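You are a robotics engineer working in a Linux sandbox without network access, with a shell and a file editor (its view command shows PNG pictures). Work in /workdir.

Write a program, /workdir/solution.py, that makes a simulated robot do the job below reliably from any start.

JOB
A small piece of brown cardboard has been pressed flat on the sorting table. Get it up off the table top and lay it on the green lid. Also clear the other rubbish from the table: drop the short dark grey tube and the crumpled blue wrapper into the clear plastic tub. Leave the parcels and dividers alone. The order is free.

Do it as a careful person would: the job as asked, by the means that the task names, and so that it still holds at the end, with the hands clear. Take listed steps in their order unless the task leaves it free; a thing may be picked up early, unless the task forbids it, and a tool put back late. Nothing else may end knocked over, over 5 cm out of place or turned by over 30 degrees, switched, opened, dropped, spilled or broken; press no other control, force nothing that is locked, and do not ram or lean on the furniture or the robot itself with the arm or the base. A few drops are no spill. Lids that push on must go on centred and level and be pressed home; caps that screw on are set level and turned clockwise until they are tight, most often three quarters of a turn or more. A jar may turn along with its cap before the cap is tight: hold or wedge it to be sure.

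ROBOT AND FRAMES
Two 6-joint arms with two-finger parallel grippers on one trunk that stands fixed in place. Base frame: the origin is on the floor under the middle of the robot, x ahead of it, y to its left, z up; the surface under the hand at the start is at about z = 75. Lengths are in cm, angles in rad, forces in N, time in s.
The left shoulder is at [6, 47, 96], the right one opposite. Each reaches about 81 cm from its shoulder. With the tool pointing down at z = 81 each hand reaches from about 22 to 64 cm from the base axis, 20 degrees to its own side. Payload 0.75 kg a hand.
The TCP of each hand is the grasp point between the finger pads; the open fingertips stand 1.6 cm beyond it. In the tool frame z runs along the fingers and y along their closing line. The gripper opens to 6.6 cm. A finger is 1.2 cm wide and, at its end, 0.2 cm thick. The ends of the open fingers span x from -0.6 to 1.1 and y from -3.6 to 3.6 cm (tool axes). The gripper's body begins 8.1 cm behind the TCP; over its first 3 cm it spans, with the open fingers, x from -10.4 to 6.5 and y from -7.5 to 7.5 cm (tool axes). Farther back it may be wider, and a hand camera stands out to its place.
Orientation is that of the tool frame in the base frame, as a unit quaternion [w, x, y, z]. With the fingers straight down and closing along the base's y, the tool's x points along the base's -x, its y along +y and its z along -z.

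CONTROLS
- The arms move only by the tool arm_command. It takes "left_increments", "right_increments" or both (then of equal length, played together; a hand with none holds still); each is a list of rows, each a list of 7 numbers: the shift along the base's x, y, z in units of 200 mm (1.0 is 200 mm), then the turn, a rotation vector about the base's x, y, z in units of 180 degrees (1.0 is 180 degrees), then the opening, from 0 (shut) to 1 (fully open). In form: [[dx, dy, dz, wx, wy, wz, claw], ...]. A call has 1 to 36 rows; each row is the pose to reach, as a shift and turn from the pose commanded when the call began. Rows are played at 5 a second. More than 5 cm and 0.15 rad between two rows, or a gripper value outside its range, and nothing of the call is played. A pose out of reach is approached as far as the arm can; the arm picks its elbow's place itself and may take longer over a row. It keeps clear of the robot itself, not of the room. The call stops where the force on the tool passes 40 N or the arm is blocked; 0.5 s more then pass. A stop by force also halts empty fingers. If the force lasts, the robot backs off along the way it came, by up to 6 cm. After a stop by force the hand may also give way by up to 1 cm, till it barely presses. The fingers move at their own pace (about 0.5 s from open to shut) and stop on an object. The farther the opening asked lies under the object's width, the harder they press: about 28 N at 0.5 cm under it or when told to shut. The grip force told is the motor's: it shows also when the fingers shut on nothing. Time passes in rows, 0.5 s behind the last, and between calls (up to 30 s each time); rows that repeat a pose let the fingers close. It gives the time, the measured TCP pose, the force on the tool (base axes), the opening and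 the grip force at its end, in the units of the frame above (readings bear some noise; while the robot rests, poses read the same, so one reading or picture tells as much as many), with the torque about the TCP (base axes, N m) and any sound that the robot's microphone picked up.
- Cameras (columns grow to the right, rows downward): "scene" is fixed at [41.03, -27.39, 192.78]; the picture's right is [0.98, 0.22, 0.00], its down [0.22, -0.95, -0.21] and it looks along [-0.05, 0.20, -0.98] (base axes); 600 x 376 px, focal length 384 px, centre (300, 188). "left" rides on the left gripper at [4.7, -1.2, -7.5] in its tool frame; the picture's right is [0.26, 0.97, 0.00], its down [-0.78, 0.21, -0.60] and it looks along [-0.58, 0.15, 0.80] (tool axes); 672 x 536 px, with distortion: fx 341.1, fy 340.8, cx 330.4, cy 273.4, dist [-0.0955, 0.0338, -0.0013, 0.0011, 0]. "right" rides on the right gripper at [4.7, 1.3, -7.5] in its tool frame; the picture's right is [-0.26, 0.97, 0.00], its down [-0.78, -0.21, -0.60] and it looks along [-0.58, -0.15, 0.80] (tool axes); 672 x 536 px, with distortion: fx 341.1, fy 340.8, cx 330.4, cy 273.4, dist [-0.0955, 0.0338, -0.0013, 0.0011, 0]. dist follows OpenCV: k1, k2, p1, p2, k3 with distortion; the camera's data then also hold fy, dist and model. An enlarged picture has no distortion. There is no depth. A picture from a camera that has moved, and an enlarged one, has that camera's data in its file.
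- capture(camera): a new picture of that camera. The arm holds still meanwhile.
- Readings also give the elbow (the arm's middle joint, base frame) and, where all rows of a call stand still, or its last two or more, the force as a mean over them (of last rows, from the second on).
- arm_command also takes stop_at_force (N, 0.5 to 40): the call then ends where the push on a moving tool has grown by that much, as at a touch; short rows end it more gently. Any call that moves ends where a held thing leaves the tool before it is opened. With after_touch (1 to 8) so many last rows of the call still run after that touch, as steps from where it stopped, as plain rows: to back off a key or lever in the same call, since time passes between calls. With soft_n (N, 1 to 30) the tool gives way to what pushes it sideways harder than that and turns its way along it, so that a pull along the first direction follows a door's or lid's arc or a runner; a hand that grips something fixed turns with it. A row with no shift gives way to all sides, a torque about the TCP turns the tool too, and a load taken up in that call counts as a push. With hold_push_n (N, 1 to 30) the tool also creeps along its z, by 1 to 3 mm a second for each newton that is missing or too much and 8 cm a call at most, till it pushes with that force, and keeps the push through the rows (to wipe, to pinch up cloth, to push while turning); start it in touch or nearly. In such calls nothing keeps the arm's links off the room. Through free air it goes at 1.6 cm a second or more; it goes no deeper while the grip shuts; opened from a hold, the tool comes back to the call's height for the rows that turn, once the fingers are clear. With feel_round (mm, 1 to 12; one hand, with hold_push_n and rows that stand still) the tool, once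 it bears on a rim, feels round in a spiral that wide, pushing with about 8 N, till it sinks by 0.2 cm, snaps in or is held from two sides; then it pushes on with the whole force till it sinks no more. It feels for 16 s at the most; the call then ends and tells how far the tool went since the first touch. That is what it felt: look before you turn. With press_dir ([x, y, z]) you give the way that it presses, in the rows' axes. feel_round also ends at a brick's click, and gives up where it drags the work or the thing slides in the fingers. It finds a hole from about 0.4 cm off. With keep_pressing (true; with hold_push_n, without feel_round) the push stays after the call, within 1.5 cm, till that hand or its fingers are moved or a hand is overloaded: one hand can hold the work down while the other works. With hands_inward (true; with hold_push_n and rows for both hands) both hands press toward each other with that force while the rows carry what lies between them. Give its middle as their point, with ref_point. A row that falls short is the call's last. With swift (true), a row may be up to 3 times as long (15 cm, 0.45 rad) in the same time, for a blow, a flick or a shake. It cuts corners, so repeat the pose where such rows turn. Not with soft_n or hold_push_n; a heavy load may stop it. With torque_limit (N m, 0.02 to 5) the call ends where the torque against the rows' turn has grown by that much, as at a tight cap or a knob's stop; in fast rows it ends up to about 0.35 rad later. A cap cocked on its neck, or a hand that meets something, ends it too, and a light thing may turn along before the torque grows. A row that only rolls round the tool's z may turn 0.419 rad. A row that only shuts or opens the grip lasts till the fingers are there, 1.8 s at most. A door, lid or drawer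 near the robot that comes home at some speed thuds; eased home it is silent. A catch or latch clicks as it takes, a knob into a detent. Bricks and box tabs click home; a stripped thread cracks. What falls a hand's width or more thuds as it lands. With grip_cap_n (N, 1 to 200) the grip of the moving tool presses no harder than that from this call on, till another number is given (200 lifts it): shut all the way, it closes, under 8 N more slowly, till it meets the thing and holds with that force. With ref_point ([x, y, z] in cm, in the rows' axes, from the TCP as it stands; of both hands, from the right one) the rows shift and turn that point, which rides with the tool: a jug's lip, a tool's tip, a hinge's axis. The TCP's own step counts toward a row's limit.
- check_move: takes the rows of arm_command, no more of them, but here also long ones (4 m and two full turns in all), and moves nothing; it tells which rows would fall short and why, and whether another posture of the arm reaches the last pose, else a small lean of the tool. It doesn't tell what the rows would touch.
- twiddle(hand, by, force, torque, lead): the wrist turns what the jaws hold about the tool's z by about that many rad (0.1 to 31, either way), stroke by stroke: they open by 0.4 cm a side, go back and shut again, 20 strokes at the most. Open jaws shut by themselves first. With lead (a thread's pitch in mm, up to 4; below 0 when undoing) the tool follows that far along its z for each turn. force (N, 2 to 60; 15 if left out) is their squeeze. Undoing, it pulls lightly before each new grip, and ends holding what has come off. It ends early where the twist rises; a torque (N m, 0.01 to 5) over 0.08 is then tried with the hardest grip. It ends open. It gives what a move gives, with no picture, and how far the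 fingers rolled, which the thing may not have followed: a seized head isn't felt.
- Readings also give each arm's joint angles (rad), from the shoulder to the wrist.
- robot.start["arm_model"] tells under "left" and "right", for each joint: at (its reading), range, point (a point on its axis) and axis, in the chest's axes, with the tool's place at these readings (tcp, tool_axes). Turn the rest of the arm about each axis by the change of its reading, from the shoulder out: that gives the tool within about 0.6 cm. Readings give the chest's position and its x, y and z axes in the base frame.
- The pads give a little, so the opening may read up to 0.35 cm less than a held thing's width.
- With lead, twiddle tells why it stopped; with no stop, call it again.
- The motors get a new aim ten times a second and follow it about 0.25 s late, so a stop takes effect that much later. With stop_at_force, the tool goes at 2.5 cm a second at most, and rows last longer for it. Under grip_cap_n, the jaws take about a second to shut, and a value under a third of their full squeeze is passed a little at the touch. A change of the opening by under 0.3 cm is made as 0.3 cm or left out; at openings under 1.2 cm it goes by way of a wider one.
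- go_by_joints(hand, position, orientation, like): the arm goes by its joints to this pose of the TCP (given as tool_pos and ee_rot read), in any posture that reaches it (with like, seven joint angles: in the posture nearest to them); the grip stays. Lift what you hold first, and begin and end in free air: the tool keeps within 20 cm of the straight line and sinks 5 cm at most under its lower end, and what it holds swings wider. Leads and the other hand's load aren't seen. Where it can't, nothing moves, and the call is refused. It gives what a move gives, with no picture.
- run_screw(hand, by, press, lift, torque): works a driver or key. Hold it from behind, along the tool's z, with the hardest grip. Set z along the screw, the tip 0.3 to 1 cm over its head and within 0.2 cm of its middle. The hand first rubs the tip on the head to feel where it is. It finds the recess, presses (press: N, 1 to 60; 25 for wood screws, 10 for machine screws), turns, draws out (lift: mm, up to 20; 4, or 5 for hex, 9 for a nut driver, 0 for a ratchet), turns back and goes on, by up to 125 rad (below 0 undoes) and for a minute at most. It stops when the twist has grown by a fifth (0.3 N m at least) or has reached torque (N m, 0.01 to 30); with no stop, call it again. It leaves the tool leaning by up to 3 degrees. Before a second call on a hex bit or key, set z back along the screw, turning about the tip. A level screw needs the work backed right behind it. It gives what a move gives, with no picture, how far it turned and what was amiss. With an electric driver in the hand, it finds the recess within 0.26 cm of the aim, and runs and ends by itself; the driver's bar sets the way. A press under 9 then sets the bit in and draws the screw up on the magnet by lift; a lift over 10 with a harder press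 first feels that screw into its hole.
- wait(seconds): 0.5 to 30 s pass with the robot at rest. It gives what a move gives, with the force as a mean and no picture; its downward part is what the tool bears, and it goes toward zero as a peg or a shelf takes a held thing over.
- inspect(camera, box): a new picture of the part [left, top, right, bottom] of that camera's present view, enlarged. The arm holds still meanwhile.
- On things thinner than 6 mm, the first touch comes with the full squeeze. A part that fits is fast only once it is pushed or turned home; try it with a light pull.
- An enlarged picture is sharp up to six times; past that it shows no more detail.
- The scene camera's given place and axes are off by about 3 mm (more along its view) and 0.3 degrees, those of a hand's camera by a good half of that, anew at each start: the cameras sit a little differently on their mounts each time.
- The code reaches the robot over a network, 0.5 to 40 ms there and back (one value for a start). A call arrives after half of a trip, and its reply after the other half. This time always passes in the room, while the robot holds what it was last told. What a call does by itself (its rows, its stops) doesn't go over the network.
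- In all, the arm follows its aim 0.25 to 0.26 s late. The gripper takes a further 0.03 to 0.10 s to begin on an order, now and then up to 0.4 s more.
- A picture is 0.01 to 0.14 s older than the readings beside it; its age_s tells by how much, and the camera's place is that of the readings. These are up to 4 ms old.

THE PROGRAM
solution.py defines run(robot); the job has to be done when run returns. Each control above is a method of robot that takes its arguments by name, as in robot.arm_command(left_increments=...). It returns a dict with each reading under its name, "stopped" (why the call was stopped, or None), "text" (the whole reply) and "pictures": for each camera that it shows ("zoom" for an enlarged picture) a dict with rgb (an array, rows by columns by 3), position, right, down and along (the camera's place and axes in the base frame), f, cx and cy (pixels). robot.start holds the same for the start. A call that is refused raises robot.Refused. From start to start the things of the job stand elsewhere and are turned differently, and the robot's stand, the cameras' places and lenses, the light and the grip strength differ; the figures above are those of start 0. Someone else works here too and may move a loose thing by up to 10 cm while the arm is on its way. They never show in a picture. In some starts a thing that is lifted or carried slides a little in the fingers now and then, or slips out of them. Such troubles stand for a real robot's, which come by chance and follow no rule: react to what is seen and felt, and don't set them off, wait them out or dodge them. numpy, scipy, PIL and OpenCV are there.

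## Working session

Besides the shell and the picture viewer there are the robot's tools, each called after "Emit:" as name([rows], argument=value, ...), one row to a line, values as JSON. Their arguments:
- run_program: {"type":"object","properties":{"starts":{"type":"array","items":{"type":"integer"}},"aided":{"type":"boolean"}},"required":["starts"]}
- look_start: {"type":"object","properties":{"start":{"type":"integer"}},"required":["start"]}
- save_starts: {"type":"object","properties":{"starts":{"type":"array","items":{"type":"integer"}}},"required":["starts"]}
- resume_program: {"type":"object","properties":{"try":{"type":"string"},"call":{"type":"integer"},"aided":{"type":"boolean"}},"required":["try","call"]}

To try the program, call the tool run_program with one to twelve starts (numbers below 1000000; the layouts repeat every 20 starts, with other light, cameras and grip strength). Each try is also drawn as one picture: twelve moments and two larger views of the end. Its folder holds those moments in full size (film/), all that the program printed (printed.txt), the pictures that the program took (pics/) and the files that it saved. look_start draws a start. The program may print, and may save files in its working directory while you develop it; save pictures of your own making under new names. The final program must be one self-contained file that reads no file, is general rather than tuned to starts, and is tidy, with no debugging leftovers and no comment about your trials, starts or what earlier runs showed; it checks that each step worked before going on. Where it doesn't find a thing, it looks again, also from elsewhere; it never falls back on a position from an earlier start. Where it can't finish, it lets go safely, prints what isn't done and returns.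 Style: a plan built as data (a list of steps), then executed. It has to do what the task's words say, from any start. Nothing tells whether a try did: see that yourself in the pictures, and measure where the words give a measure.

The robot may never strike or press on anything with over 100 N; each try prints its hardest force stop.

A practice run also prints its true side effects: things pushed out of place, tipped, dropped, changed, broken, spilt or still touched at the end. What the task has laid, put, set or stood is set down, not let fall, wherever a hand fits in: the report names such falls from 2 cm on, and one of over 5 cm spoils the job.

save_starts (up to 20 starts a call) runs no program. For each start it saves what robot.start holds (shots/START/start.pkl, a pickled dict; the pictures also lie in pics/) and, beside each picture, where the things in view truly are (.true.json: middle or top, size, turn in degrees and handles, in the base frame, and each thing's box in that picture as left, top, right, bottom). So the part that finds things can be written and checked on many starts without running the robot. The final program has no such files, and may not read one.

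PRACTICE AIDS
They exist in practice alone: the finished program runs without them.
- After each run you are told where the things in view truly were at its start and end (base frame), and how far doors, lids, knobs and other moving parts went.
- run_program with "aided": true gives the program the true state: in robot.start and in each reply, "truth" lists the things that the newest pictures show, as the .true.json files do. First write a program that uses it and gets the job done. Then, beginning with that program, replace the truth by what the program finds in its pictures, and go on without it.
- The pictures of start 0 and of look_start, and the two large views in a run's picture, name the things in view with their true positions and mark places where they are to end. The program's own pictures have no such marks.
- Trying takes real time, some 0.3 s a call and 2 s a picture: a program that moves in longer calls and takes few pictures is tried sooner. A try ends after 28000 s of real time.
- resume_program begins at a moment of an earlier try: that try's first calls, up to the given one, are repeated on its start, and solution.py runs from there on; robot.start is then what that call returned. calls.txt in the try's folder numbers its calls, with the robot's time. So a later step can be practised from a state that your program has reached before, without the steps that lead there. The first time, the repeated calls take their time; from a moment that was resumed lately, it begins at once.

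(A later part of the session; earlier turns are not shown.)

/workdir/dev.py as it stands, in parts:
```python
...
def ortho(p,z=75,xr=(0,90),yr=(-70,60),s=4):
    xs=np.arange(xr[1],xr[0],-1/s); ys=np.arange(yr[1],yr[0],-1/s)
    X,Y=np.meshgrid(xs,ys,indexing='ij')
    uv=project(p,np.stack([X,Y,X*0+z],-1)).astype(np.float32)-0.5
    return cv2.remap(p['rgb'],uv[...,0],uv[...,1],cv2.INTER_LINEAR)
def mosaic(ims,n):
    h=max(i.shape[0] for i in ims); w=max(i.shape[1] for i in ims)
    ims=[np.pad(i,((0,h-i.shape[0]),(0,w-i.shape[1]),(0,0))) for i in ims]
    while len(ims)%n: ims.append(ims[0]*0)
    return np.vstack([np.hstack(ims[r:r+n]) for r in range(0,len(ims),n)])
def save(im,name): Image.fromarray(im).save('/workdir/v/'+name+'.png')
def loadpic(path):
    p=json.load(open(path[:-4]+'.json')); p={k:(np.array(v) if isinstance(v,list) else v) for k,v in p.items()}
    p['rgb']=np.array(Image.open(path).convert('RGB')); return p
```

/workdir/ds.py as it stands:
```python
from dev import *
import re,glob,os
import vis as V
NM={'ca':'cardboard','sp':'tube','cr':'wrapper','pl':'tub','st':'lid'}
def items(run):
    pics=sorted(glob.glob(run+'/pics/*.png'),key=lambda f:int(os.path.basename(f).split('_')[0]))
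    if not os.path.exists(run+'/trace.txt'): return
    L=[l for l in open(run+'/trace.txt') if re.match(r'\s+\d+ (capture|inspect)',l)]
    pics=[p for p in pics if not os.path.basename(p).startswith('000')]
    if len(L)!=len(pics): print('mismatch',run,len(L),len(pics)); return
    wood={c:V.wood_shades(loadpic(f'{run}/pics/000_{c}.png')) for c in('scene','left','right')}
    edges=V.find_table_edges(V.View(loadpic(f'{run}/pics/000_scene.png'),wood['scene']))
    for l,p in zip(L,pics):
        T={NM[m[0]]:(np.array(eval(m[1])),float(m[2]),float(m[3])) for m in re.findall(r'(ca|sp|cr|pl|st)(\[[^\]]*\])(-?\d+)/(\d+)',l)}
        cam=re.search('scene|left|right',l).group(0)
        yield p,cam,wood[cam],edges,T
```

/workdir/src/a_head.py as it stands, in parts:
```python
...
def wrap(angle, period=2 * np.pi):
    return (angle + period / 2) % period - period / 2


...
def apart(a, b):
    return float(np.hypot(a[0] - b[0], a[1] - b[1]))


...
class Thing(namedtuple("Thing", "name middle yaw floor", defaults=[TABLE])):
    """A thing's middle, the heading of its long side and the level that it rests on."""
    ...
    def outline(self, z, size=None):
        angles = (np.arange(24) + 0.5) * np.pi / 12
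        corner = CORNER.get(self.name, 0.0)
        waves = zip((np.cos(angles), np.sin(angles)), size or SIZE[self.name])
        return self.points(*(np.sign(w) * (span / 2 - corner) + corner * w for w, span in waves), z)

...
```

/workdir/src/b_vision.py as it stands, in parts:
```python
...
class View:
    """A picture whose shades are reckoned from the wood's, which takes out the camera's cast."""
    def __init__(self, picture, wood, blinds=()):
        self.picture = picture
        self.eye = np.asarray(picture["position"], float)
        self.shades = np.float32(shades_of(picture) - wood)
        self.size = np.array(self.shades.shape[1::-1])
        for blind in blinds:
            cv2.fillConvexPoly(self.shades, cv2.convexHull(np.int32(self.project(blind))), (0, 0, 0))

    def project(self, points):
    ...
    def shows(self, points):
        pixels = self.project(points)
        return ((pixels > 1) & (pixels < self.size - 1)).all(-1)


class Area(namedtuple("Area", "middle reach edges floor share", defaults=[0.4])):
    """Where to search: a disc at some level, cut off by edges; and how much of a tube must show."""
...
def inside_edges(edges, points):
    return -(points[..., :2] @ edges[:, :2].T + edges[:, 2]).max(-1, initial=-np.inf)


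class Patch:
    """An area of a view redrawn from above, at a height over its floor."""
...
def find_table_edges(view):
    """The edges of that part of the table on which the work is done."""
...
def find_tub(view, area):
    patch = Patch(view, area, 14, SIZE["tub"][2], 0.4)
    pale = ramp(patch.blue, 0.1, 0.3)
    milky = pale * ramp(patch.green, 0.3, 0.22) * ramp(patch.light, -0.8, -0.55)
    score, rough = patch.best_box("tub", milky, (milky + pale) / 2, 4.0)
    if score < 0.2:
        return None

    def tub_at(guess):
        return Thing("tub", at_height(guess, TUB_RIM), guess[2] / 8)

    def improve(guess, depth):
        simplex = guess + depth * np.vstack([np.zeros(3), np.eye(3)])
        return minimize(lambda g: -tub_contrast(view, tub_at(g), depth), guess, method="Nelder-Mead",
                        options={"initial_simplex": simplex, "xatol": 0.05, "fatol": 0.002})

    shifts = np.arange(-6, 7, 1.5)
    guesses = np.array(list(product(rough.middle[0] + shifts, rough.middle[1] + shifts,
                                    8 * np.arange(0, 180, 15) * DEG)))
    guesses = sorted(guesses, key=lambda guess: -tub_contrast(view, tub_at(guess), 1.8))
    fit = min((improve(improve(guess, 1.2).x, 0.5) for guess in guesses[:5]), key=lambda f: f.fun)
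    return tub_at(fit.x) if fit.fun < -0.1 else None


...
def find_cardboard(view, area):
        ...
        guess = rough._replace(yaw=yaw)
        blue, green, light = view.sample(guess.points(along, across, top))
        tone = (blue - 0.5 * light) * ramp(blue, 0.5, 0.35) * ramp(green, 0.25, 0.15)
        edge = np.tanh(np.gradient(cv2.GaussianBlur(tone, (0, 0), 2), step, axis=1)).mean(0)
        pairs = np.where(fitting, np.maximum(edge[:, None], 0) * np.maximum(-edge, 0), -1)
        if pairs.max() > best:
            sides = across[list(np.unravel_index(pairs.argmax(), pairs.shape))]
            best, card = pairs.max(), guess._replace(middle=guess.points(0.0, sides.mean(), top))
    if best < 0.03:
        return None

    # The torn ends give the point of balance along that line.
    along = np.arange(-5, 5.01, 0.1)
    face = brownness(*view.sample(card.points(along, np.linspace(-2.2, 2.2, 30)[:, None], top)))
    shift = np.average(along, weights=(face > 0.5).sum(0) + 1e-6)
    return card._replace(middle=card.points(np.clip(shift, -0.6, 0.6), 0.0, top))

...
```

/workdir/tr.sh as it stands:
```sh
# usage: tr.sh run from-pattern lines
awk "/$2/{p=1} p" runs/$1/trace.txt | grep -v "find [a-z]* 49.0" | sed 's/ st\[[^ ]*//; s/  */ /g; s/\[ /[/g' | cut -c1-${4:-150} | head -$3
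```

Emit:
run_program(starts=[43,47,54,57,52,53], aided=true)

```text
start 43: the program ran to its end; ended at 170 s after 135 calls; force stops 0; side effects: none; picture: runs/011_start43/film.png
truly, at the start (base frame, cm): cardboard scrap middle [34.1, -21.4, 75.2], turned -173.0 degrees; storage bin lid middle [62.2, -26.3, 75.8], turned -65.0 degrees; spent roll core middle [38.0, 22.0, 75.8], turned -60.0 degrees; plastic tub middle [58.0, 6.4, 81.2], turned -114.0 degrees; crumpled wrapper middle [25.7, 9.4, 77.2], turned 123.0 degrees
truly, at the end (base frame, cm): cardboard scrap middle [56.0, -28.5, 76.9], turned -172.0 degrees; storage bin lid middle [62.2, -26.2, 75.8], turned -65.0 degrees; spent roll core middle [59.5, 3.9, 76.2], turned -120.0 degrees; plastic tub middle [58.0, 6.4, 81.2], turned -114.0 degrees; crumpled wrapper middle [59.3, 8.6, 77.7], turned 160.0 degrees
Done: the tube and the wrapper are in the tub, and the cardboard lies on the lid.

start 47: the program ran to its end; ended at 182 s after 135 calls; force stops 0; side effects: none; picture: runs/011_start47/film.png
truly, at the start (base frame, cm): cardboard scrap middle [27.5, -10.6, 75.2], turned 140.0 degrees; storage bin lid middle [61.3, -23.4, 75.8], turned -11.0 degrees; spent roll core middle [38.0, 12.0, 75.8], turned -60.0 degrees; plastic tub middle [60.0, 10.4, 81.2], turned 136.0 degrees; crumpled wrapper middle [27.8, 1.9, 77.2], turned -127.0 degrees
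truly, at the end (base frame, cm): cardboard scrap middle [56.4, -27.2, 76.9], turned 140.0 degrees; storage bin lid middle [60.9, -24.0, 75.8], turned -11.0 degrees; spent roll core middle [63.2, 10.9, 76.2], turned -5.0 degrees; plastic tub middle [60.0, 10.4, 81.2], turned 136.0 degrees; crumpled wrapper middle [59.1, 9.0, 77.3], turned 73.0 degrees; parcel middle [60.1, 62.2, 114.4], turned -97.0 degrees; parcel middle [60.9, 63.9, 105.4], turned -86.0 degrees; parcel middle [60.4, 64.5, 96.5], turned -96.0 degrees; parcel middle [59.9, 66.3, 88.1], turned -85.0 degrees; parcel middle [58.2, 65.4, 79.5], turned -92.0 degrees
Done: the tube and the wrapper are in the tub, and the cardboard lies on the lid.

start 54: the program ran to its end; ended at 177 s after 138 calls; force stops 0; side effects: none; picture: runs/011_start54/film.png
truly, at the start (base frame, cm): cardboard scrap middle [27.7, -22.2, 75.2], turned 0.0 degrees; storage bin lid middle [55.1, -19.4, 75.8], turned -20.0 degrees; spent roll core middle [38.0, 22.0, 75.8], turned -60.0 degrees; plastic tub middle [65.0, 13.8, 81.2], turned -124.0 degrees; crumpled wrapper middle [29.2, 0.6, 77.2], turned 53.0 degrees
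truly, at the end (base frame, cm): cardboard scrap middle [52.1, -21.2, 76.9], turned 1.0 degrees; storage bin lid middle [55.1, -20.0, 75.8], turned -19.0 degrees; spent roll core middle [63.0, 12.6, 76.2], turned -126.0 degrees; plastic tub middle [65.0, 13.8, 81.2], turned -124.0 degrees; crumpled wrapper middle [65.6, 16.0, 78.1], turned 125.0 degrees; parcel middle [60.1, 72.2, 114.4], turned -97.0 degrees; parcel middle [60.9, 73.9, 105.4], turned -86.0 degrees; parcel middle [60.4, 74.5, 96.5], turned -96.0 degrees
Done: the tube and the wrapper are in the tub, and the cardboard lies on the lid.

start 57: the program ran to its end; ended at 178 s after 140 calls; force stops 0; side effects: none; picture: runs/011_start57/film.png
truly, at the start (base frame, cm): cardboard scrap middle [30.7, -27.2, 75.2], turned 110.0 degrees; storage bin lid middle [63.6, -26.8, 75.8], turned -56.0 degrees; spent roll core middle [38.0, 17.0, 75.8], turned -60.0 degrees; plastic tub middle [56.5, 8.4, 81.2], turned -98.0 degrees; crumpled wrapper middle [29.0, 7.0, 77.2], turned 124.0 degrees
truly, at the end (base frame, cm): cardboard scrap middle [56.6, -27.6, 76.9], turned 110.0 degrees; storage bin lid middle [63.0, -27.1, 75.8], turned -55.0 degrees; plastic tub middle [56.5, 8.4, 81.2], turned -98.0 degrees; crumpled wrapper middle [58.7, 8.2, 77.6], turned 166.0 degrees; parcel middle [60.1, 67.2, 114.4], turned -97.0 degrees; parcel middle [60.9, 68.9, 105.4], turned -86.0 degrees; parcel middle [60.4, 69.5, 96.5], turned -96.0 degrees; parcel middle [59.9, 71.3, 88.1], turned -85.0 degrees
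Done: the tube and the wrapper are in the tub, and the cardboard lies on the lid.

start 52: the program ran to its end; ended at 164 s after 191 calls; force stops 0; side effects: none; picture: runs/011_start52/film.png
truly, at the start (base frame, cm): cardboard scrap middle [24.0, -14.1, 75.2], turned -90.0 degrees; storage bin lid middle [58.8, -28.9, 75.8], turned -29.0 degrees; spent roll core middle [38.0, 22.0, 75.8], turned -60.0 degrees; plastic tub middle [64.3, 13.4, 81.2], turned 160.0 degrees; crumpled wrapper middle [36.3, 6.7, 77.2], turned -85.0 degrees
truly, at the end (base frame, cm): cardboard scrap middle [24.0, -14.1, 75.2], turned -90.0 degrees; storage bin lid middle [58.8, -28.9, 75.8], turned -29.0 degrees; spent roll core middle [65.5, 9.1, 76.2], turned -42.0 degrees; plastic tub middle [64.3, 13.5, 81.2], turned 160.0 degrees; crumpled wrapper middle [63.6, 15.0, 77.7], turned 77.0 degrees
tube, line_up: it is not where it was seen
cardboard, make_room: there is no clear place to slide it to
cardboard, make_room: there is no clear place to slide it to
cardboard, make_room: there is no clear place to slide it to
cardboard, make_room: there is no clear place to slide it to
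cardboard, make_room: there is no clear place to slide it to
cardboard, make_room: there is no clear place to slide it to
cardboard, make_room: there is no clear place to slide it to
Not done: the cardboard could not be brought to the lid.

start 53: the program ran to its end; ended at 262 s after 196 calls; force stops 0; side effects: none; picture: runs/011_start53/film.png
truly, at the start (base frame, cm): cardboard scrap middle [24.0, -3.4, 75.2], turned -87.0 degrees; storage bin lid middle [49.3, -23.1, 75.8], turned -102.0 degrees; spent roll core middle [33.0, 22.0, 75.8], turned -60.0 degrees; plastic tub middle [54.7, 13.0, 81.2], turned 1.0 degrees; crumpled wrapper middle [40.9, 2.7, 77.2], turned -5.0 degrees
truly, at the end (base frame, cm): cardboard scrap middle [49.2, -23.0, 76.9], turned -90.0 degrees; storage bin lid middle [49.4, -23.1, 75.8], turned -102.0 degrees; spent roll core middle [56.6, 6.6, 76.2], turned -38.0 degrees; plastic tub middle [54.7, 13.0, 81.2], turned 1.0 degrees; crumpled wrapper middle [55.0, 13.7, 77.6], turned 95.0 degrees
cardboard, make_room: it has not slid into the clear
cardboard, line_up: it shifted while the hand came down
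Done: the tube and the wrapper are in the tub, and the cardboard lies on the lid.
```

```bash
cd /workdir && sh tr.sh 011_start57 "^line_up cardboard" 75 190 | sed 's/ sp\[.*//; s/ pl\[.*//'; echo; sh tr.sh 011_start53 "^make_room" 60 190 | sed 's/ sp\[.*//; s/ pl\[.*//'; grep -A12 "^survey cardboard" runs/011_start52/trace.txt | head -14 | cut -c1-120
```

```text
line_up cardboard lid
 100 131.7 r 33 [30.96, -29.43, 96.22] F [-7.4, -7.4, -1.0] g 6.59 0.0 miss [-0.22 -0.03 -0.28] [-0.2 1.8 -0.4]
 101 133.1 r 4 [31.18, -29.29, 90.82] F [2.2, 1.8, 7.7] g 6.59 0.0 miss [-0. 0.11 0.32] [0.4 -0.1 0.2]
 102 capture right ca[30.7,-27.2,75.2]110/0
 find cardboard 6.5 [29.67 -27.47 75.4 ] 111.5
 103 134.6 r 4 [30.19, -28.71, 84.63] F [3.8, 1.1, 6.6] g 6.59 0.1 miss [0.08 -0.15 0.13] [-0.3 -0.2 0.1]
 104 capture right ca[30.7,-27.2,75.2]110/0
 find cardboard 3.5 [30.21 -27.77 75.4 ] 110.0
 105 136.1 r 4 [30.13, -27.7, 78.33] F [5.5, 3.0, 6.0] g 6.59 0.0 miss [-0.08 0.06 -0.17] [-0.2 -0. -0. ]
 106 capture right ca[30.7,-27.2,75.2]110/0
 find cardboard 3.5 [30.69 -27.93 75.4 ] 110.0
 grasp right [0. 0. 0. 0. 6.6 4.9] skew [-4.41 -2.23 -0.4 ] offset [0.75 -0.83 0. ]
straddle cardboard lid
 107 137.4 r 3 [30.57, -27.79, 77.85] F [-11.7, -6.4, 2.5] g 6.59 0.2 miss [-0.23 -0.1 -0.15] [0. -0.2 0.2]
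 108 138.4 r 2 [30.75, -27.76, 77.95] F [-11.2, -5.6, 3.1] g 6.59 0.0 miss [-0.05 -0.07 -0.05] [0.2 -0. -0.1]
 109 capture right ca[30.7,-27.2,75.2]110/0
 find cardboard 2.5 [30.92 -27.75 75.4 ] 111.5
feel_down
 110 139.5 r 2 [30.91, -27.49, 77.71] F [-10.1, -8.8, 2.8] g 6.59 0.1 miss [0.14 -0.12 0.01] [-0. 0.2 -0.3]
 111 140.5 r 2 [30.68, -27.36, 77.54] F [1.0, -1.2, 5.9] g 6.59 0.0 miss [-0.09 0.01 0.08] [-0.1 0.4 0.1]
 112 141.4 r 2 [30.82, -27.27, 77.35] F [4.5, 1.2, 6.5] g 6.59 0.0 miss [0.05 0.1 0.06] [-0.1 0. 0. ]
 113 142.3 r 2 [30.78, -27.23, 77.11] F [3.7, 4.0, 7.0] g 6.59 0.0 miss [0.01 0.14 0.01] [0.3 -0.4 -0.2]
 114 143.3 r 2 [30.72, -27.38, 76.86] F [-4.9, -2.7, 5.3] g 6.59 0.0 miss [-0.05 -0.01 0. ] [0.1 -0. 0.1]
 115 144.2 r 2 [30.78, -27.38, 76.73] F [-7.3, -5.0, 10.9] g 6.55 0.0 miss [0.01 -0.01 0.12] [-0.1 -0.2 -0. ]
 116 145.1 r 2 [30.82, -27.36, 76.73] F [-12.8, -8.8, 20.1] g 6.5 0.0 miss [0.05 0.01 0.25] [0.1 -0. -0.1]
 117 146.1 r 2 [30.79, -27.37, 76.74] F [0.0, 1.0, 4.4] g 6.55 0.0 
 feel_down -> True
 118 capture right ca[30.7,-27.2,75.2]110/0
 find cardboard 2.5 [30.86 -27.72 75.4 ] 111.5
take cardboard lid
 119 149.1 r 3 [30.9, -27.43, 76.76] F [-5.9, -4.4, 0.2] g 4.96 3.5 
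 120 149.8 r 1 [30.91, -27.42, 76.77] F [-5.4, -3.3, 0.5] g 4.96 3.8 
 121 151.8 r 7 [30.7, -27.43, 79.55] F [-4.9, -0.7, -10.3] g 4.96 4.0 miss [-0.21 -0.01 -0.42] [-0. 0.5 -0.1]
carry_to_lid cardboard lid
has_moved lid
 122 inspect scene ca[30.7,-27.1,78.0]110/1
 find lid 12.0 [63.28 -26.79 76.7 ] 34.4
 has_moved -> False
 123 156.4 r 20 [56.58, -27.64, 78.9] F [-25.1, -7.7, 2.3] g 4.96 3.7 miss [-0.24 0.06 -0.95] [0.2 0.9 -0.1]
 124 157.4 r 2 [56.94, -27.7, 79.87] F [5.0, 2.2, -6.9] g 4.96 3.8 miss [0.12 0. 0.02] [0.1 -0.3 0.2]
has_moved lid
 125 inspect scene ca[57.0,-27.4,78.3]109/1
 find lid 12.0 [63.29 -26.79 76.7 ] 34.4
 has_moved -> False
lay_down cardboard lid
feel_down
 126 158.3 r 2 [56.83, -27.76, 79.58] F [10.0, 2.7, 3.6] g 4.96 3.9 miss [-0.1 -0.06 -0.04] [-0.1 -0.1 0. ]
 127 159.3 r 2 [56.95, -27.71, 79.33] F [-25.9, -7.8, 1.9] g 4.96 3.8 miss [0.01 -0.01 0. ] [-0.2 0.4 -0. ]
 128 160.2 r 2 [57.05, -27.69, 79.19] F [26.4, 8.7, -5.5] g 4.96 3.8 miss [0.11 0.01 0.11] [-0.1 -0.1 -0.2]
 129 161.1 r 2 [57.09, -27.67, 79.07] F [24.8, 8.4, -2.9] g 4.96 4.0 miss [0.15 0.03 0.13] [-0. -0.3 -0.2]
 130 162.1 r 2 [56.65, -27.81, 78.52] F [9.4, 3.2, 4.3] g 4.96 4.2 miss [-0.29 -0.11 -0.3 ] [0.1 0.3 -0. ]
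 131 163.0 r 2 [57.04, -27.72, 78.45] F [-23.5, -8.5, 4.2] g 4.96 4.0 miss [0.1 -0.02 0.18] [-0. 0. 0.4]
 132 163.9 r 2 [57.04, -27.74, 78.42] F [21.4, 6.1, 10.3] g 4.96 3.9 miss [0.1 -0.04 0.22] [-0. -0.4 0.3]
 133 164.9 r 2 [57.05, -27.73, 78.42] F [0.5, 0.2, 0.1] g 4.96 4.6 
 feel_down -> True
let_go cardboard lid
 134 166.2 r 3 [57.11, -27.72, 78.45] F [12.5, 4.3, 0.0] g 6.55 0.0 
 135 166.9 r 1 [57.1, -27.72, 78.45] F [11.2, 3.8, -0.9] g 6.55 0.1 
confirm cardboard lid
survey cardboard lid
 136 169.7 r 11 [57.72, -27.55, 97.92] F [-33.4, -11.4, -10.1] g 6.55 0.0 miss [0.62 0.17 0.42] [0.3 -0.6 0.2]
 137 176.8 r 33 [23.67, -61.73, 106.82] F [8.5, -6.9, 5.4] g 6.55 0.0 miss [0.08 0.09 0.82] [-0.6 1. 0.3]
 138 capture scene ca[56.6,-27.6,76.9]110/0
 139 inspect scene ca[56.6,-27.6,76.9]110/0
 find lid 4.0 [62.73 -27.01 76.7 ] 34.5
 140 inspect scene ca[56.6,-27.6,76.9]110/0
 find cardboard 4.0 [56.26 -27.64 77.1 ] 114.5
cpu 17.018962375

make_room cardboard lid
 94 125.0 r 15 [40.12, -39.13, 100.52] F [-12.4, -4.6, -3.6] g 6.6 0.0 miss [-0.31 -0.08 -0.49] [-0.6 0.9 -0.2]
 95 129.5 r 20 [25.48, -3.55, 95.1] F [-8.9, -18.9, -4.2] g 6.6 0.1 miss [0.3 -0.03 -0.4 ] [-0.3 -0.7 0.1]miss [0.3 -0.03 -0.4 ] [-0.3 -0.7 0.1]
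 96 131.5 r 7 [24.98, -3.72, 82.08] F [2.6, 4.5, 4.7] g 6.6 0.2 miss [-0.2 -0.2 0.08] [-0.5 -0.1 0.1]
 97 capture right ca[24.0,-3.4,75.2]-87/0
 find cardboard 3.5 [24.04 -3.66 75.4 ] 100.0
 98 136.8 r 3 [24.86, -3.86, 81.8] F [-1.5, -3.0, 3.6] g 0.02 0.1 
 99 137.5 r 1 [24.85, -3.87, 81.79] F [-1.0, -1.6, 3.0] g 0.02 0.1 
 100 138.6 r 3 [25.52, -3.65, 79.6] F [1.1, 2.3, 5.6] g 0.02 0.1 miss [-0.12 0.01 0.4 ] [0.3 0.1 -0.3]
 101 139.5 r 2 [25.71, -3.69, 79.11] F [-5.9, -11.0, 5.3] g 0.02 0.0 miss [0.07 -0.03 -0.09] [0.3 0.1 -0.3]
feel_down
 102 140.6 r 2 [25.65, -3.59, 78.7] F [-6.6, -12.4, 3.4] g 0.02 0.1 miss [0.01 0.07 -0.16] [-0.2 -0.3 0.5]
 103 141.6 r 2 [25.68, -3.72, 78.53] F [1.2, 4.4, 5.9] g 0.02 0.1 miss [0.04 -0.06 0.08] [0. 0.2 0. ]
 104 142.5 r 2 [25.61, -3.76, 78.26] F [-0.4, 0.0, 5.1] g 0.02 0.1 miss [-0.03 -0.1 -0.02] [-0.2 0.2 0. ]
 105 143.4 r 2 [25.64, -3.57, 78.16] F [2.0, 4.9, 5.4] g 0.02 0.0 miss [0. 0.09 0.15] [0.3 -0.3 0. ]
 106 144.3 r 2 [25.62, -3.63, 77.77] F [-6.9, -12.4, 3.5] g 0.02 0.1 miss [-0.02 0.03 -0.14] [-0.1 -0.1 0. ]
 107 145.2 r 2 [25.64, -3.75, 77.62] F [0.3, 2.6, 5.5] g 0.02 0.0 miss [0. -0.09 0.1 ] [-0.1 -0.1 0. ]
 108 146.2 r 2 [25.61, -3.74, 77.26] F [-7.3, -15.8, 4.0] g 0.02 0.0 miss [-0.03 -0.08 -0.11] [-0.1 0.5 0. ]
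 109 147.3 r 2 [25.67, -3.7, 76.94] F [2.1, 3.0, 5.6] g 0.02 0.0 miss [0.03 -0.04 -0.07] [-0.1 0.1 0. ]
 110 148.2 r 2 [25.7, -3.62, 76.89] F [2.3, 2.9, 5.8] g 0.02 0.0 miss [0.06 0.04 0.2 ] [0.2 0. 0. ]
 111 149.1 r 2 [25.63, -3.59, 76.61] F [1.6, 2.5, 5.9] g 0.02 0.0 miss [-0.01 0.07 -0.03] [0. -0.3 -0.1]
 112 150.0 r 2 [25.59, -3.61, 76.46] F [0.6, 3.0, 8.6] g 0.02 0.3 miss [-0.05 0.05 0.1 ] [0.3 0.1 0. ]
 113 151.0 r 2 [25.59, -3.57, 76.45] F [-9.4, -19.0, 10.9] g 0.07 1.5 miss [-0.05 0.09 0.24] [0.1 0. 0.1]
 114 151.9 r 2 [25.57, -3.57, 76.46] F [-5.7, -11.9, 0.7] g 0.02 0.1 
 feel_down -> True
 115 152.8 r 2 [25.6, -3.5, 76.47] F [-2.6, -6.9, 8.6] g 0.07 1.5 miss [0.03 0.07 0.2 ] [0.3 -0.1 -0. ]
 116 153.7 r 2 [25.61, -3.49, 76.47] F [-11.5, -18.4, 8.5] g 0.05 1.4 miss [-0.4 0.08 0.03] [0.1 0.1 0.2]
 117 154.6 r 2 [26.07, -3.31, 76.46] F [-10.7, -15.3, 6.5] g 0.02 0.4 miss [-0.39 0.26 0.02] [-0. 0.2 0.2]
 118 155.6 r 2 [26.59, -3.31, 76.46] F [-15.4, -16.0, 10.2] g 0.02 0.5 miss [-0.31 0.26 0.07] [0.2 0.2 0.3]
 119 156.5 r 2 [27.05, -3.43, 76.48] F [-16.5, -12.6, 8.8] g 0.02 0.1 miss [-0.3 0.14 0.02] [0.1 0.1 0. ]
 120 157.4 r 2 [27.96, -3.68, 76.48] F [-13.6, -12.3, 4.8] g 0.02 0.1 miss [0.17 -0.11 0.02] [0.1 0. -0.2]
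 121 158.3 r 2 [28.48, -3.62, 76.48] F [-16.1, -17.6, 14.6] g 0.03 1.3 miss [0.24 -0.05 0.1 ] [0.1 -0.1 -0.2]
 122 159.4 r 2 [28.85, -3.56, 76.48] F [-14.6, -16.6, 12.3] g 0.03 0.9 miss [0.17 0.01 -0.09] [0. -0.1 -0.1]
 123 160.3 r 2 [29.08, -3.58, 76.46] F [-15.9, -14.9, 11.0] g 0.02 0.8 miss [-0.05 -0.01 -0.07] [-0.1 -0. 0.1]
 124 161.3 r 2 [29.49, -3.58, 76.47] F [-16.3, -16.2, 12.1] g 0.02 0.3 miss [-0.08 -0.01 -0.01] [-0.1 0.1 0.1]
survey cardboard lid
 125 164.2 r 12 [30.61, -3.69, 96.58] F [-0.1, 0.8, -9.1] g 0.02 0.0 miss [1.12 -0.11 -0.92] [-0.7 -0.2 -0.6]
 126 168.7 r 20 [41.95, -40.38, 102.14] F [16.7, 2.9, 3.3] g 0.02 0.1 miss [0.11 0.19 0.85] [0.9 -0.1 0.1]
 127 172.3 r 15 [23.69, -62.03, 106.52] F [8.9, -7.3, 4.8] g 0.02 0.0 miss [0.08 -0.23 0.52] [0.5 -0.7 -0.1]miss [0.08 -0.23 0.52] [0.5 -0.7 -0.1]
 128 capture scene ca[27.7,2.9,75.2]-91/0
 129 inspect scene ca[27.7,2.9,75.2]-91/0
 find lid 4.0 [49.75 -22.96 76.7 ] 167.9
 130 inspect scene ca[27.7,2.9,75.2]-91/0
 find cardboard 4.0 [28.22 2.75 75.4 ] 94.5
SETBACK it has not slid into the clear
recover
 131 174.6 r 1 [23.63, -61.92, 106.54] F [9.0, -6.7, 4.0] g 0.02 0.0 
survey cardboard lid
 132 capture scene ca[27.7,2.9,75.2]-91/0
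 133 inspect scene ca[27.7,2.9,75.2]-91/0
 find lid 4.0 [49.76 -22.98 76.7 ] 167.9
 134 inspect scene ca[27.7,2.9,75.2]-91/0
 find cardboard 4.0 [28.23 2.74 75.4 ] 94.5
make_room cardboard lid
line_up cardboard lid
 135 179.8 r 16 [42.62, -39.05, 100.93] F [-13.4, -3.4, -4.2] g 6.6 0.0 miss [-0.28 -0.04 -0.59] [-0.1 0.8 -0.2]
 136 184.6 r 21 [28.65, 0.29, 95.9] F [-11.3, -23.6, -7.0] g 6.6 0.1 miss [0.24 -0.08 -0.6 ] [0.2 0.4 -0. ]miss [0.24 -0.08 -0.6 ] [0.2 0.4 -0. ]
 137 185.9 r 4 [28.24, 0.28, 90.67] F [2.3, 4.4, 7.0] g 6.6 0.1 miss [-0.17 -0.09 0.17] [-0. 0.2 0.3]
 138 capture right ca[27.7,2.9,75.2]-91/0
 find cardboard 6.5 [27.42 1.38 75.4 ] 96.0
survey cardboard lid
    108 capture scene ca[24.0,-14.1,75.2]-90/0 st[58.8,-28.9,75.8]-29/0 sp[65.5,9.1,76.2]-42/90 pl[64.3,13.5,81.2]160/0 
      find cardboard 49.0 None
      find lid 49.0 [ 58.99 -28.4   76.7 ] 60.3
      find tub 49.0 [64.64 14.54 87.5 ] 70.8
    109 inspect scene ca[24.0,-14.1,75.2]-90/0 st[58.8,-28.9,75.8]-29/0 sp[65.5,9.1,76.2]-42/90 pl[64.3,13.5,81.2]160/0 
      find lid 4.0 [ 58.93 -28.39  76.7 ] 60.3
    110 inspect scene ca[24.0,-14.1,75.2]-90/0 st[58.8,-28.9,75.8]-29/0 sp[65.5,9.1,76.2]-42/90 pl[64.3,13.5,81.2]160/0 
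      find cardboard 14.0 None
    111 inspect scene ca[24.0,-14.1,75.2]-90/0 st[58.8,-28.9,75.8]-29/0 sp[65.5,9.1,76.2]-42/90 pl[64.3,13.5,81.2]160/0 
      find cardboard 19.0 None
    112 inspect scene ca[24.0,-14.1,75.2]-90/0 st[58.8,-28.9,75.8]-29/0 sp[65.5,9.1,76.2]-42/90 pl[64.3,13.5,81.2]160/0 
      find cardboard 19.0 None
--
```

```bash
cd /workdir && cat > t_e2.py <<'E'
from ds import *
import sys
ims=[]
for run in sys.argv[1:]:
  X=[x for x in items('runs/'+run) if 'scene.png' in x[0]]
  for p,cam,wood,e,T in (X[0],X[-1]):
    pic=loadpic(p); v=V.View(pic,wood); e=V.find_table_edges(v); im=pic['rgb'].copy()
    g=np.dstack(np.meshgrid(np.arange(-20,100,2.),np.arange(-70,70,2.),75.)).reshape(-1,3); g=g[V.inside_edges(e,g)>0]
    for u in v.project(g): cv2.circle(im,tuple(map(int,u)),0,(255,0,0))
    ims.append(im)
save(mosaic(ims,2),'a')
E
python t_e2.py 011_start52; sh tr.sh 011_start52 "^survey cardboard" 45 120 | grep -v inspect | tail -22
```

```text
 find cardboard 19.0 None
 find cardboard 19.0 None
 find cardboard 19.0 None
 find cardboard 19.0 None
 find cardboard 19.0 None
 find cardboard 19.0 None
 find cardboard 19.0 [68.76 23.53 75.4 ] 155.5
 find cardboard 4.0 [68.76 23.48 75.4 ] 155.5
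make_room cardboard lid
SETBACK there is no clear place to slide it to
recover
 119 143.6 r 1 [23.41, -61.72, 106.46] F [0.5, 0.1, -0.7] g 6.61 0.1 
survey cardboard lid
 120 capture scene ca[24.0,-14.1,75.2]-90/0 sp[65.5,9.1,76.2]-42/90 pl[64.3,13.5,81.2]160/0 cr[63.6,15.0,77.7]77/140
 find lid 4.0 [58.95 -28.39 76.7 ] 60.3
 find cardboard 14.0 None
 find cardboard 19.0 None
 find cardboard 19.0 None
 find cardboard 19.0 None
 find cardboard 19.0 None
 find cardboard 19.0 None
 find cardboard 19.0 None
```

View /workdir/v/a.png

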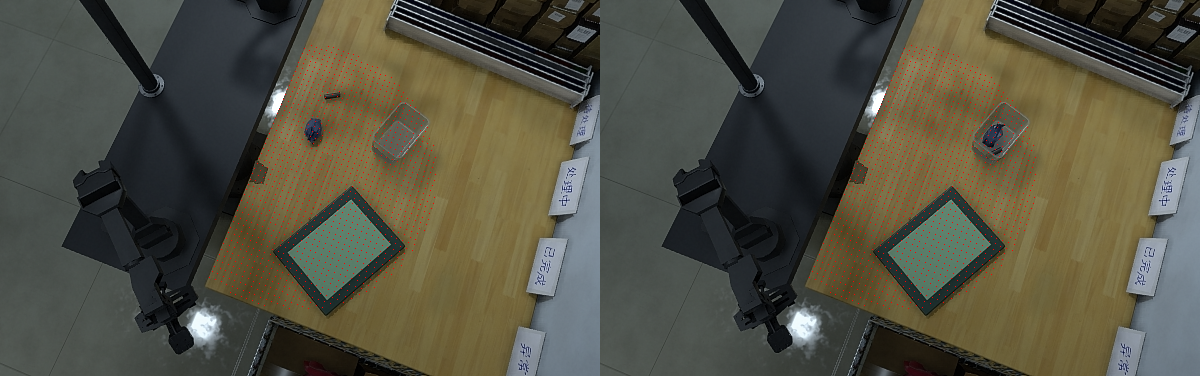

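```bash
cd /workdir && cat > t_col.py <<'E'
from ds import *
import sys
np.set_printoptions(precision=2,suppress=True,linewidth=200,sign=' ',floatmode='fixed')
bb=V.Patch.best_box; S=[]
def f(s,*a):
    r=bb(s,*a); S.append(r); return r
V.Patch.best_box=f
for run in sorted(sum([glob.glob(f'runs/{k}_start*') for k in sys.argv[1:]],[])):
  for p,cam,wood,e,T in [x for x in items(run) if 'scene.png' in x[0]][:1]:
    v=V.View(loadpic(p),wood); c=T['cardboard'][0]; e=V.find_table_edges(v)
    class A(V.Area):
        def holds(s,p): return V.Area.holds(s,p)&(np.linalg.norm((p-c)[...,:2],axis=-1)>7)
    V.find_cardboard(v,V.Area(c,2,e,75.)); r=V.find_cardboard(v,A(V.WORK_MIDDLE,V.WORK_REACH,e,75.))
    def col(c):
        P=V.Patch(v,V.Area(c,8,e,75.),0,.4,.2); d=np.linalg.norm((P.points-c)[...,:2],axis=-1); sh=np.dstack([P.blue,P.green,P.light])
        return np.median(sh[d<2],0),np.median(sh[(d>5.5)&(d<8)&(V.inside_edges(e,P.points)>0)],0)
    m=S[-1][1].middle
    print(run[5:],'%.2f'%S[-2][0],*col(c),'| fp %.2f'%S[-1][0],int(r is not None),col(m)[0],min((round(V.apart(t[0],m)),k) for k,t in T.items()))
E
python t_col.py 009 011
```

```text
009_start23 0.90 [ 0.12  0.04 -0.60] [ 0.03  0.01 -0.09] | fp 0.52 1 [ 0.17  0.02 -0.73] (1, 'tube')
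009_start24 0.93 [ 0.11  0.03 -0.68] [ 0.03  0.00 -0.13] | fp 0.27 0 [ 0.01 -0.02 -1.96] (15, 'wrapper')
009_start25 0.77 [ 0.13  0.03 -0.59] [ 0.01 -0.00 -0.06] | fp 0.41 1 [ 0.15  0.02 -0.72] (0, 'tube')
009_start27 0.89 [ 0.16  0.04 -0.45] [-0.01 -0.00 -0.00] | fp 0.23 0 [ 0.13  0.01 -0.43] (2, 'tube')
009_start28 0.93 [ 0.14  0.03 -0.45] [-0.01 -0.01  0.04] | fp 0.50 1 [ 0.14 -0.00 -2.12] (15, 'cardboard')
009_start29 0.85 [ 0.09  0.01 -0.78] [-0.01 -0.00 -0.22] | fp 0.37 1 [ 0.34  0.12 -0.34] (6, 'tub')
009_start30 0.84 [ 0.15  0.04 -0.55] [ 0.00 -0.00 -0.05] | fp 0.31 0 [ 0.23  0.07 -0.86] (8, 'wrapper')
009_start31 0.83 [ 0.10  0.04 -0.68] [-0.02 -0.01 -0.19] | fp 0.43 1 [ 0.18  0.04 -0.68] (1, 'tube')
009_start32 0.79 [ 0.11  0.04 -0.60] [ 0.04  0.00 -0.05] | fp 0.48 1 [ 0.13  0.02 -0.72] (1, 'tube')
009_start33 0.86 [ 0.16  0.04 -0.41] [-0.01 -0.01  0.05] | fp 0.47 1 [ 0.25  0.05 -1.80] (11, 'cardboard')
009_start34 0.79 [ 0.10  0.02 -0.54] [-0.02 -0.00 -0.07] | fp 0.29 0 [ 0.06 -0.00 -0.64] (2, 'tube')
009_start35 0.78 [ 0.11  0.03 -0.45] [-0.05 -0.01  0.02] | fp 0.20 0 [ 0.35  0.05 -0.29] (1, 'tube')
011_start43 0.95 [ 0.15  0.04 -0.60] [ 0.01  0.00 -0.10] | fp 0.36 1 [ 0.20  0.03 -1.84] (10, 'wrapper')
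011_start47 0.83 [ 0.14  0.03 -0.47] [ 0.04  0.00  0.02] | fp 0.31 0 [ 0.17  0.02 -0.44] (1, 'tube')
011_start52 0.68 [ 0.17  0.05 -0.50] [ 0.03  0.00  0.02] | fp 0.32 0 [ 0.23  0.04 -0.56] (1, 'tube')
011_start53 0.93 [ 0.17  0.04 -0.45] [ 0.04 -0.00  0.05] | fp 0.48 1 [-0.08 -0.06 -1.41] (33, 'lid')
011_start54 0.81 [ 0.08  0.03 -0.62] [-0.01 -0.01 -0.15] | fp 0.75 1 [ 0.18  0.08 -0.42] (10, 'tub')
011_start57 0.82 [ 0.10  0.01 -0.74] [-0.03 -0.00 -0.14] | fp 0.36 1 [ 0.22  0.03 -0.56] (1, 'tube')
```

```bash
cd /workdir && cat > t_card.py <<'E'
from ds import *
import sys,inspect
from multiprocessing import Pool
cv2.setNumThreads(1)
np.set_printoptions(precision=2,suppress=True,linewidth=200)
src=inspect.getsource(V.find_cardboard).replace("    if score <","    S.append(score)\n    if score <").replace("    if best <","    S.append(best)\n    if best <")
V.S=[]; exec(src,V.__dict__)
def job(run):
  out=[];seen=set()
  for p,cam,wood,e,T in items(run):
    if 'cardboard' not in T or T['cardboard'][0][2]>77.3 or cam=='left': continue
    c=T['cardboard'][0]; pic=loadpic(p)
    if cam=='scene':
        key=(tuple(c.round()),'zoom' in p)
        if key in seen: continue
    elif V.apart(pic['position'],c)>14: continue
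    v=V.View(pic,wood)
    if cam=='scene':
        if not v.shows(V.Thing('x',c,0).outline(76,(10,10))).all(): continue
        seen.add(key)
    fl=76.7 if c[2]>76.6 else 75.
    V.S.clear(); r=V.find_cardboard(v,V.Area(c,4,e[:0],fl)); s=V.S+[0]
    m=r.middle if r else c
    P=V.Patch(v,V.Area(m,1.5,e,fl),0,.4,.1); col=np.median(np.dstack([P.blue,P.green,P.light]).reshape(-1,3),0)
    im=ortho(pic,fl+.4,(m[0]-7,m[0]+7),(m[1]-7,m[1]+7),11)[:150,:150].copy()
    if r: cv2.polylines(im,[np.int32(((m+7)-r.outline(75))[:,1::-1]*11)],True,(0,255,255))
    dy=np.degrees(V.wrap(r.yaw-np.radians(T['cardboard'][1]+4.5),np.pi)) if r else 0
    cv2.putText(im,'%s%s %.2f %.2f %.0f'%(run[14:],cam[0],s[0],s[1],dy),(2,12),0,.4,(255,255,255))
    out.append((p,cam,s[0],s[1],dy,col,im))
  return out
R=sum(Pool(2).map(job,sorted(sum([glob.glob(f'runs/{k}_start*') for k in sys.argv[1:]],[]))),[])
for cam in('scene','right'):
    S=[r for r in R if r[1]==cam]; q=[0,1,5,50,95,100]
    print(cam,len(S),'score',np.percentile([r[2] for r in S],q),'edge',np.percentile([r[3] for r in S],q),'yaw',np.percentile([r[4] for r in S],q)); print(np.percentile([r[5] for r in S],q,axis=0).T)
ims=[]
for key in (lambda r:r[2],lambda r:r[3],lambda r:-abs(r[4])):
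    ims+=[r[6] for r in sorted(R,key=key)[:9]]
save(mosaic(ims,9),'a')
E
python t_card.py 009 010 011
```

```text
scene 160 score [0.68 0.73 0.79 0.91 0.97 0.98] edge [0.01 0.03 0.05 0.3  0.95 0.99] yaw [-11.   -6.5  -1.5   0.5   2.    7. ]
[[ 0.01  0.02  0.03  0.12  0.18  0.2 ]
 [-0.02 -0.02 -0.01  0.03  0.05  0.05]
 [-1.15 -1.13 -0.97 -0.6  -0.42 -0.39]]
right 273 score [0.   0.   0.64 0.93 0.97 0.99] edge [0.   0.   0.39 0.67 0.89 0.92] yaw [-5.5  -4.64 -3.5   0.    3.5  31.  ]
[[-0.05  0.    0.07  0.13  0.19  0.22]
 [-0.1  -0.01  0.    0.03  0.05  0.05]
 [-2.35 -1.23 -1.   -0.64 -0.34  0.  ]]
```

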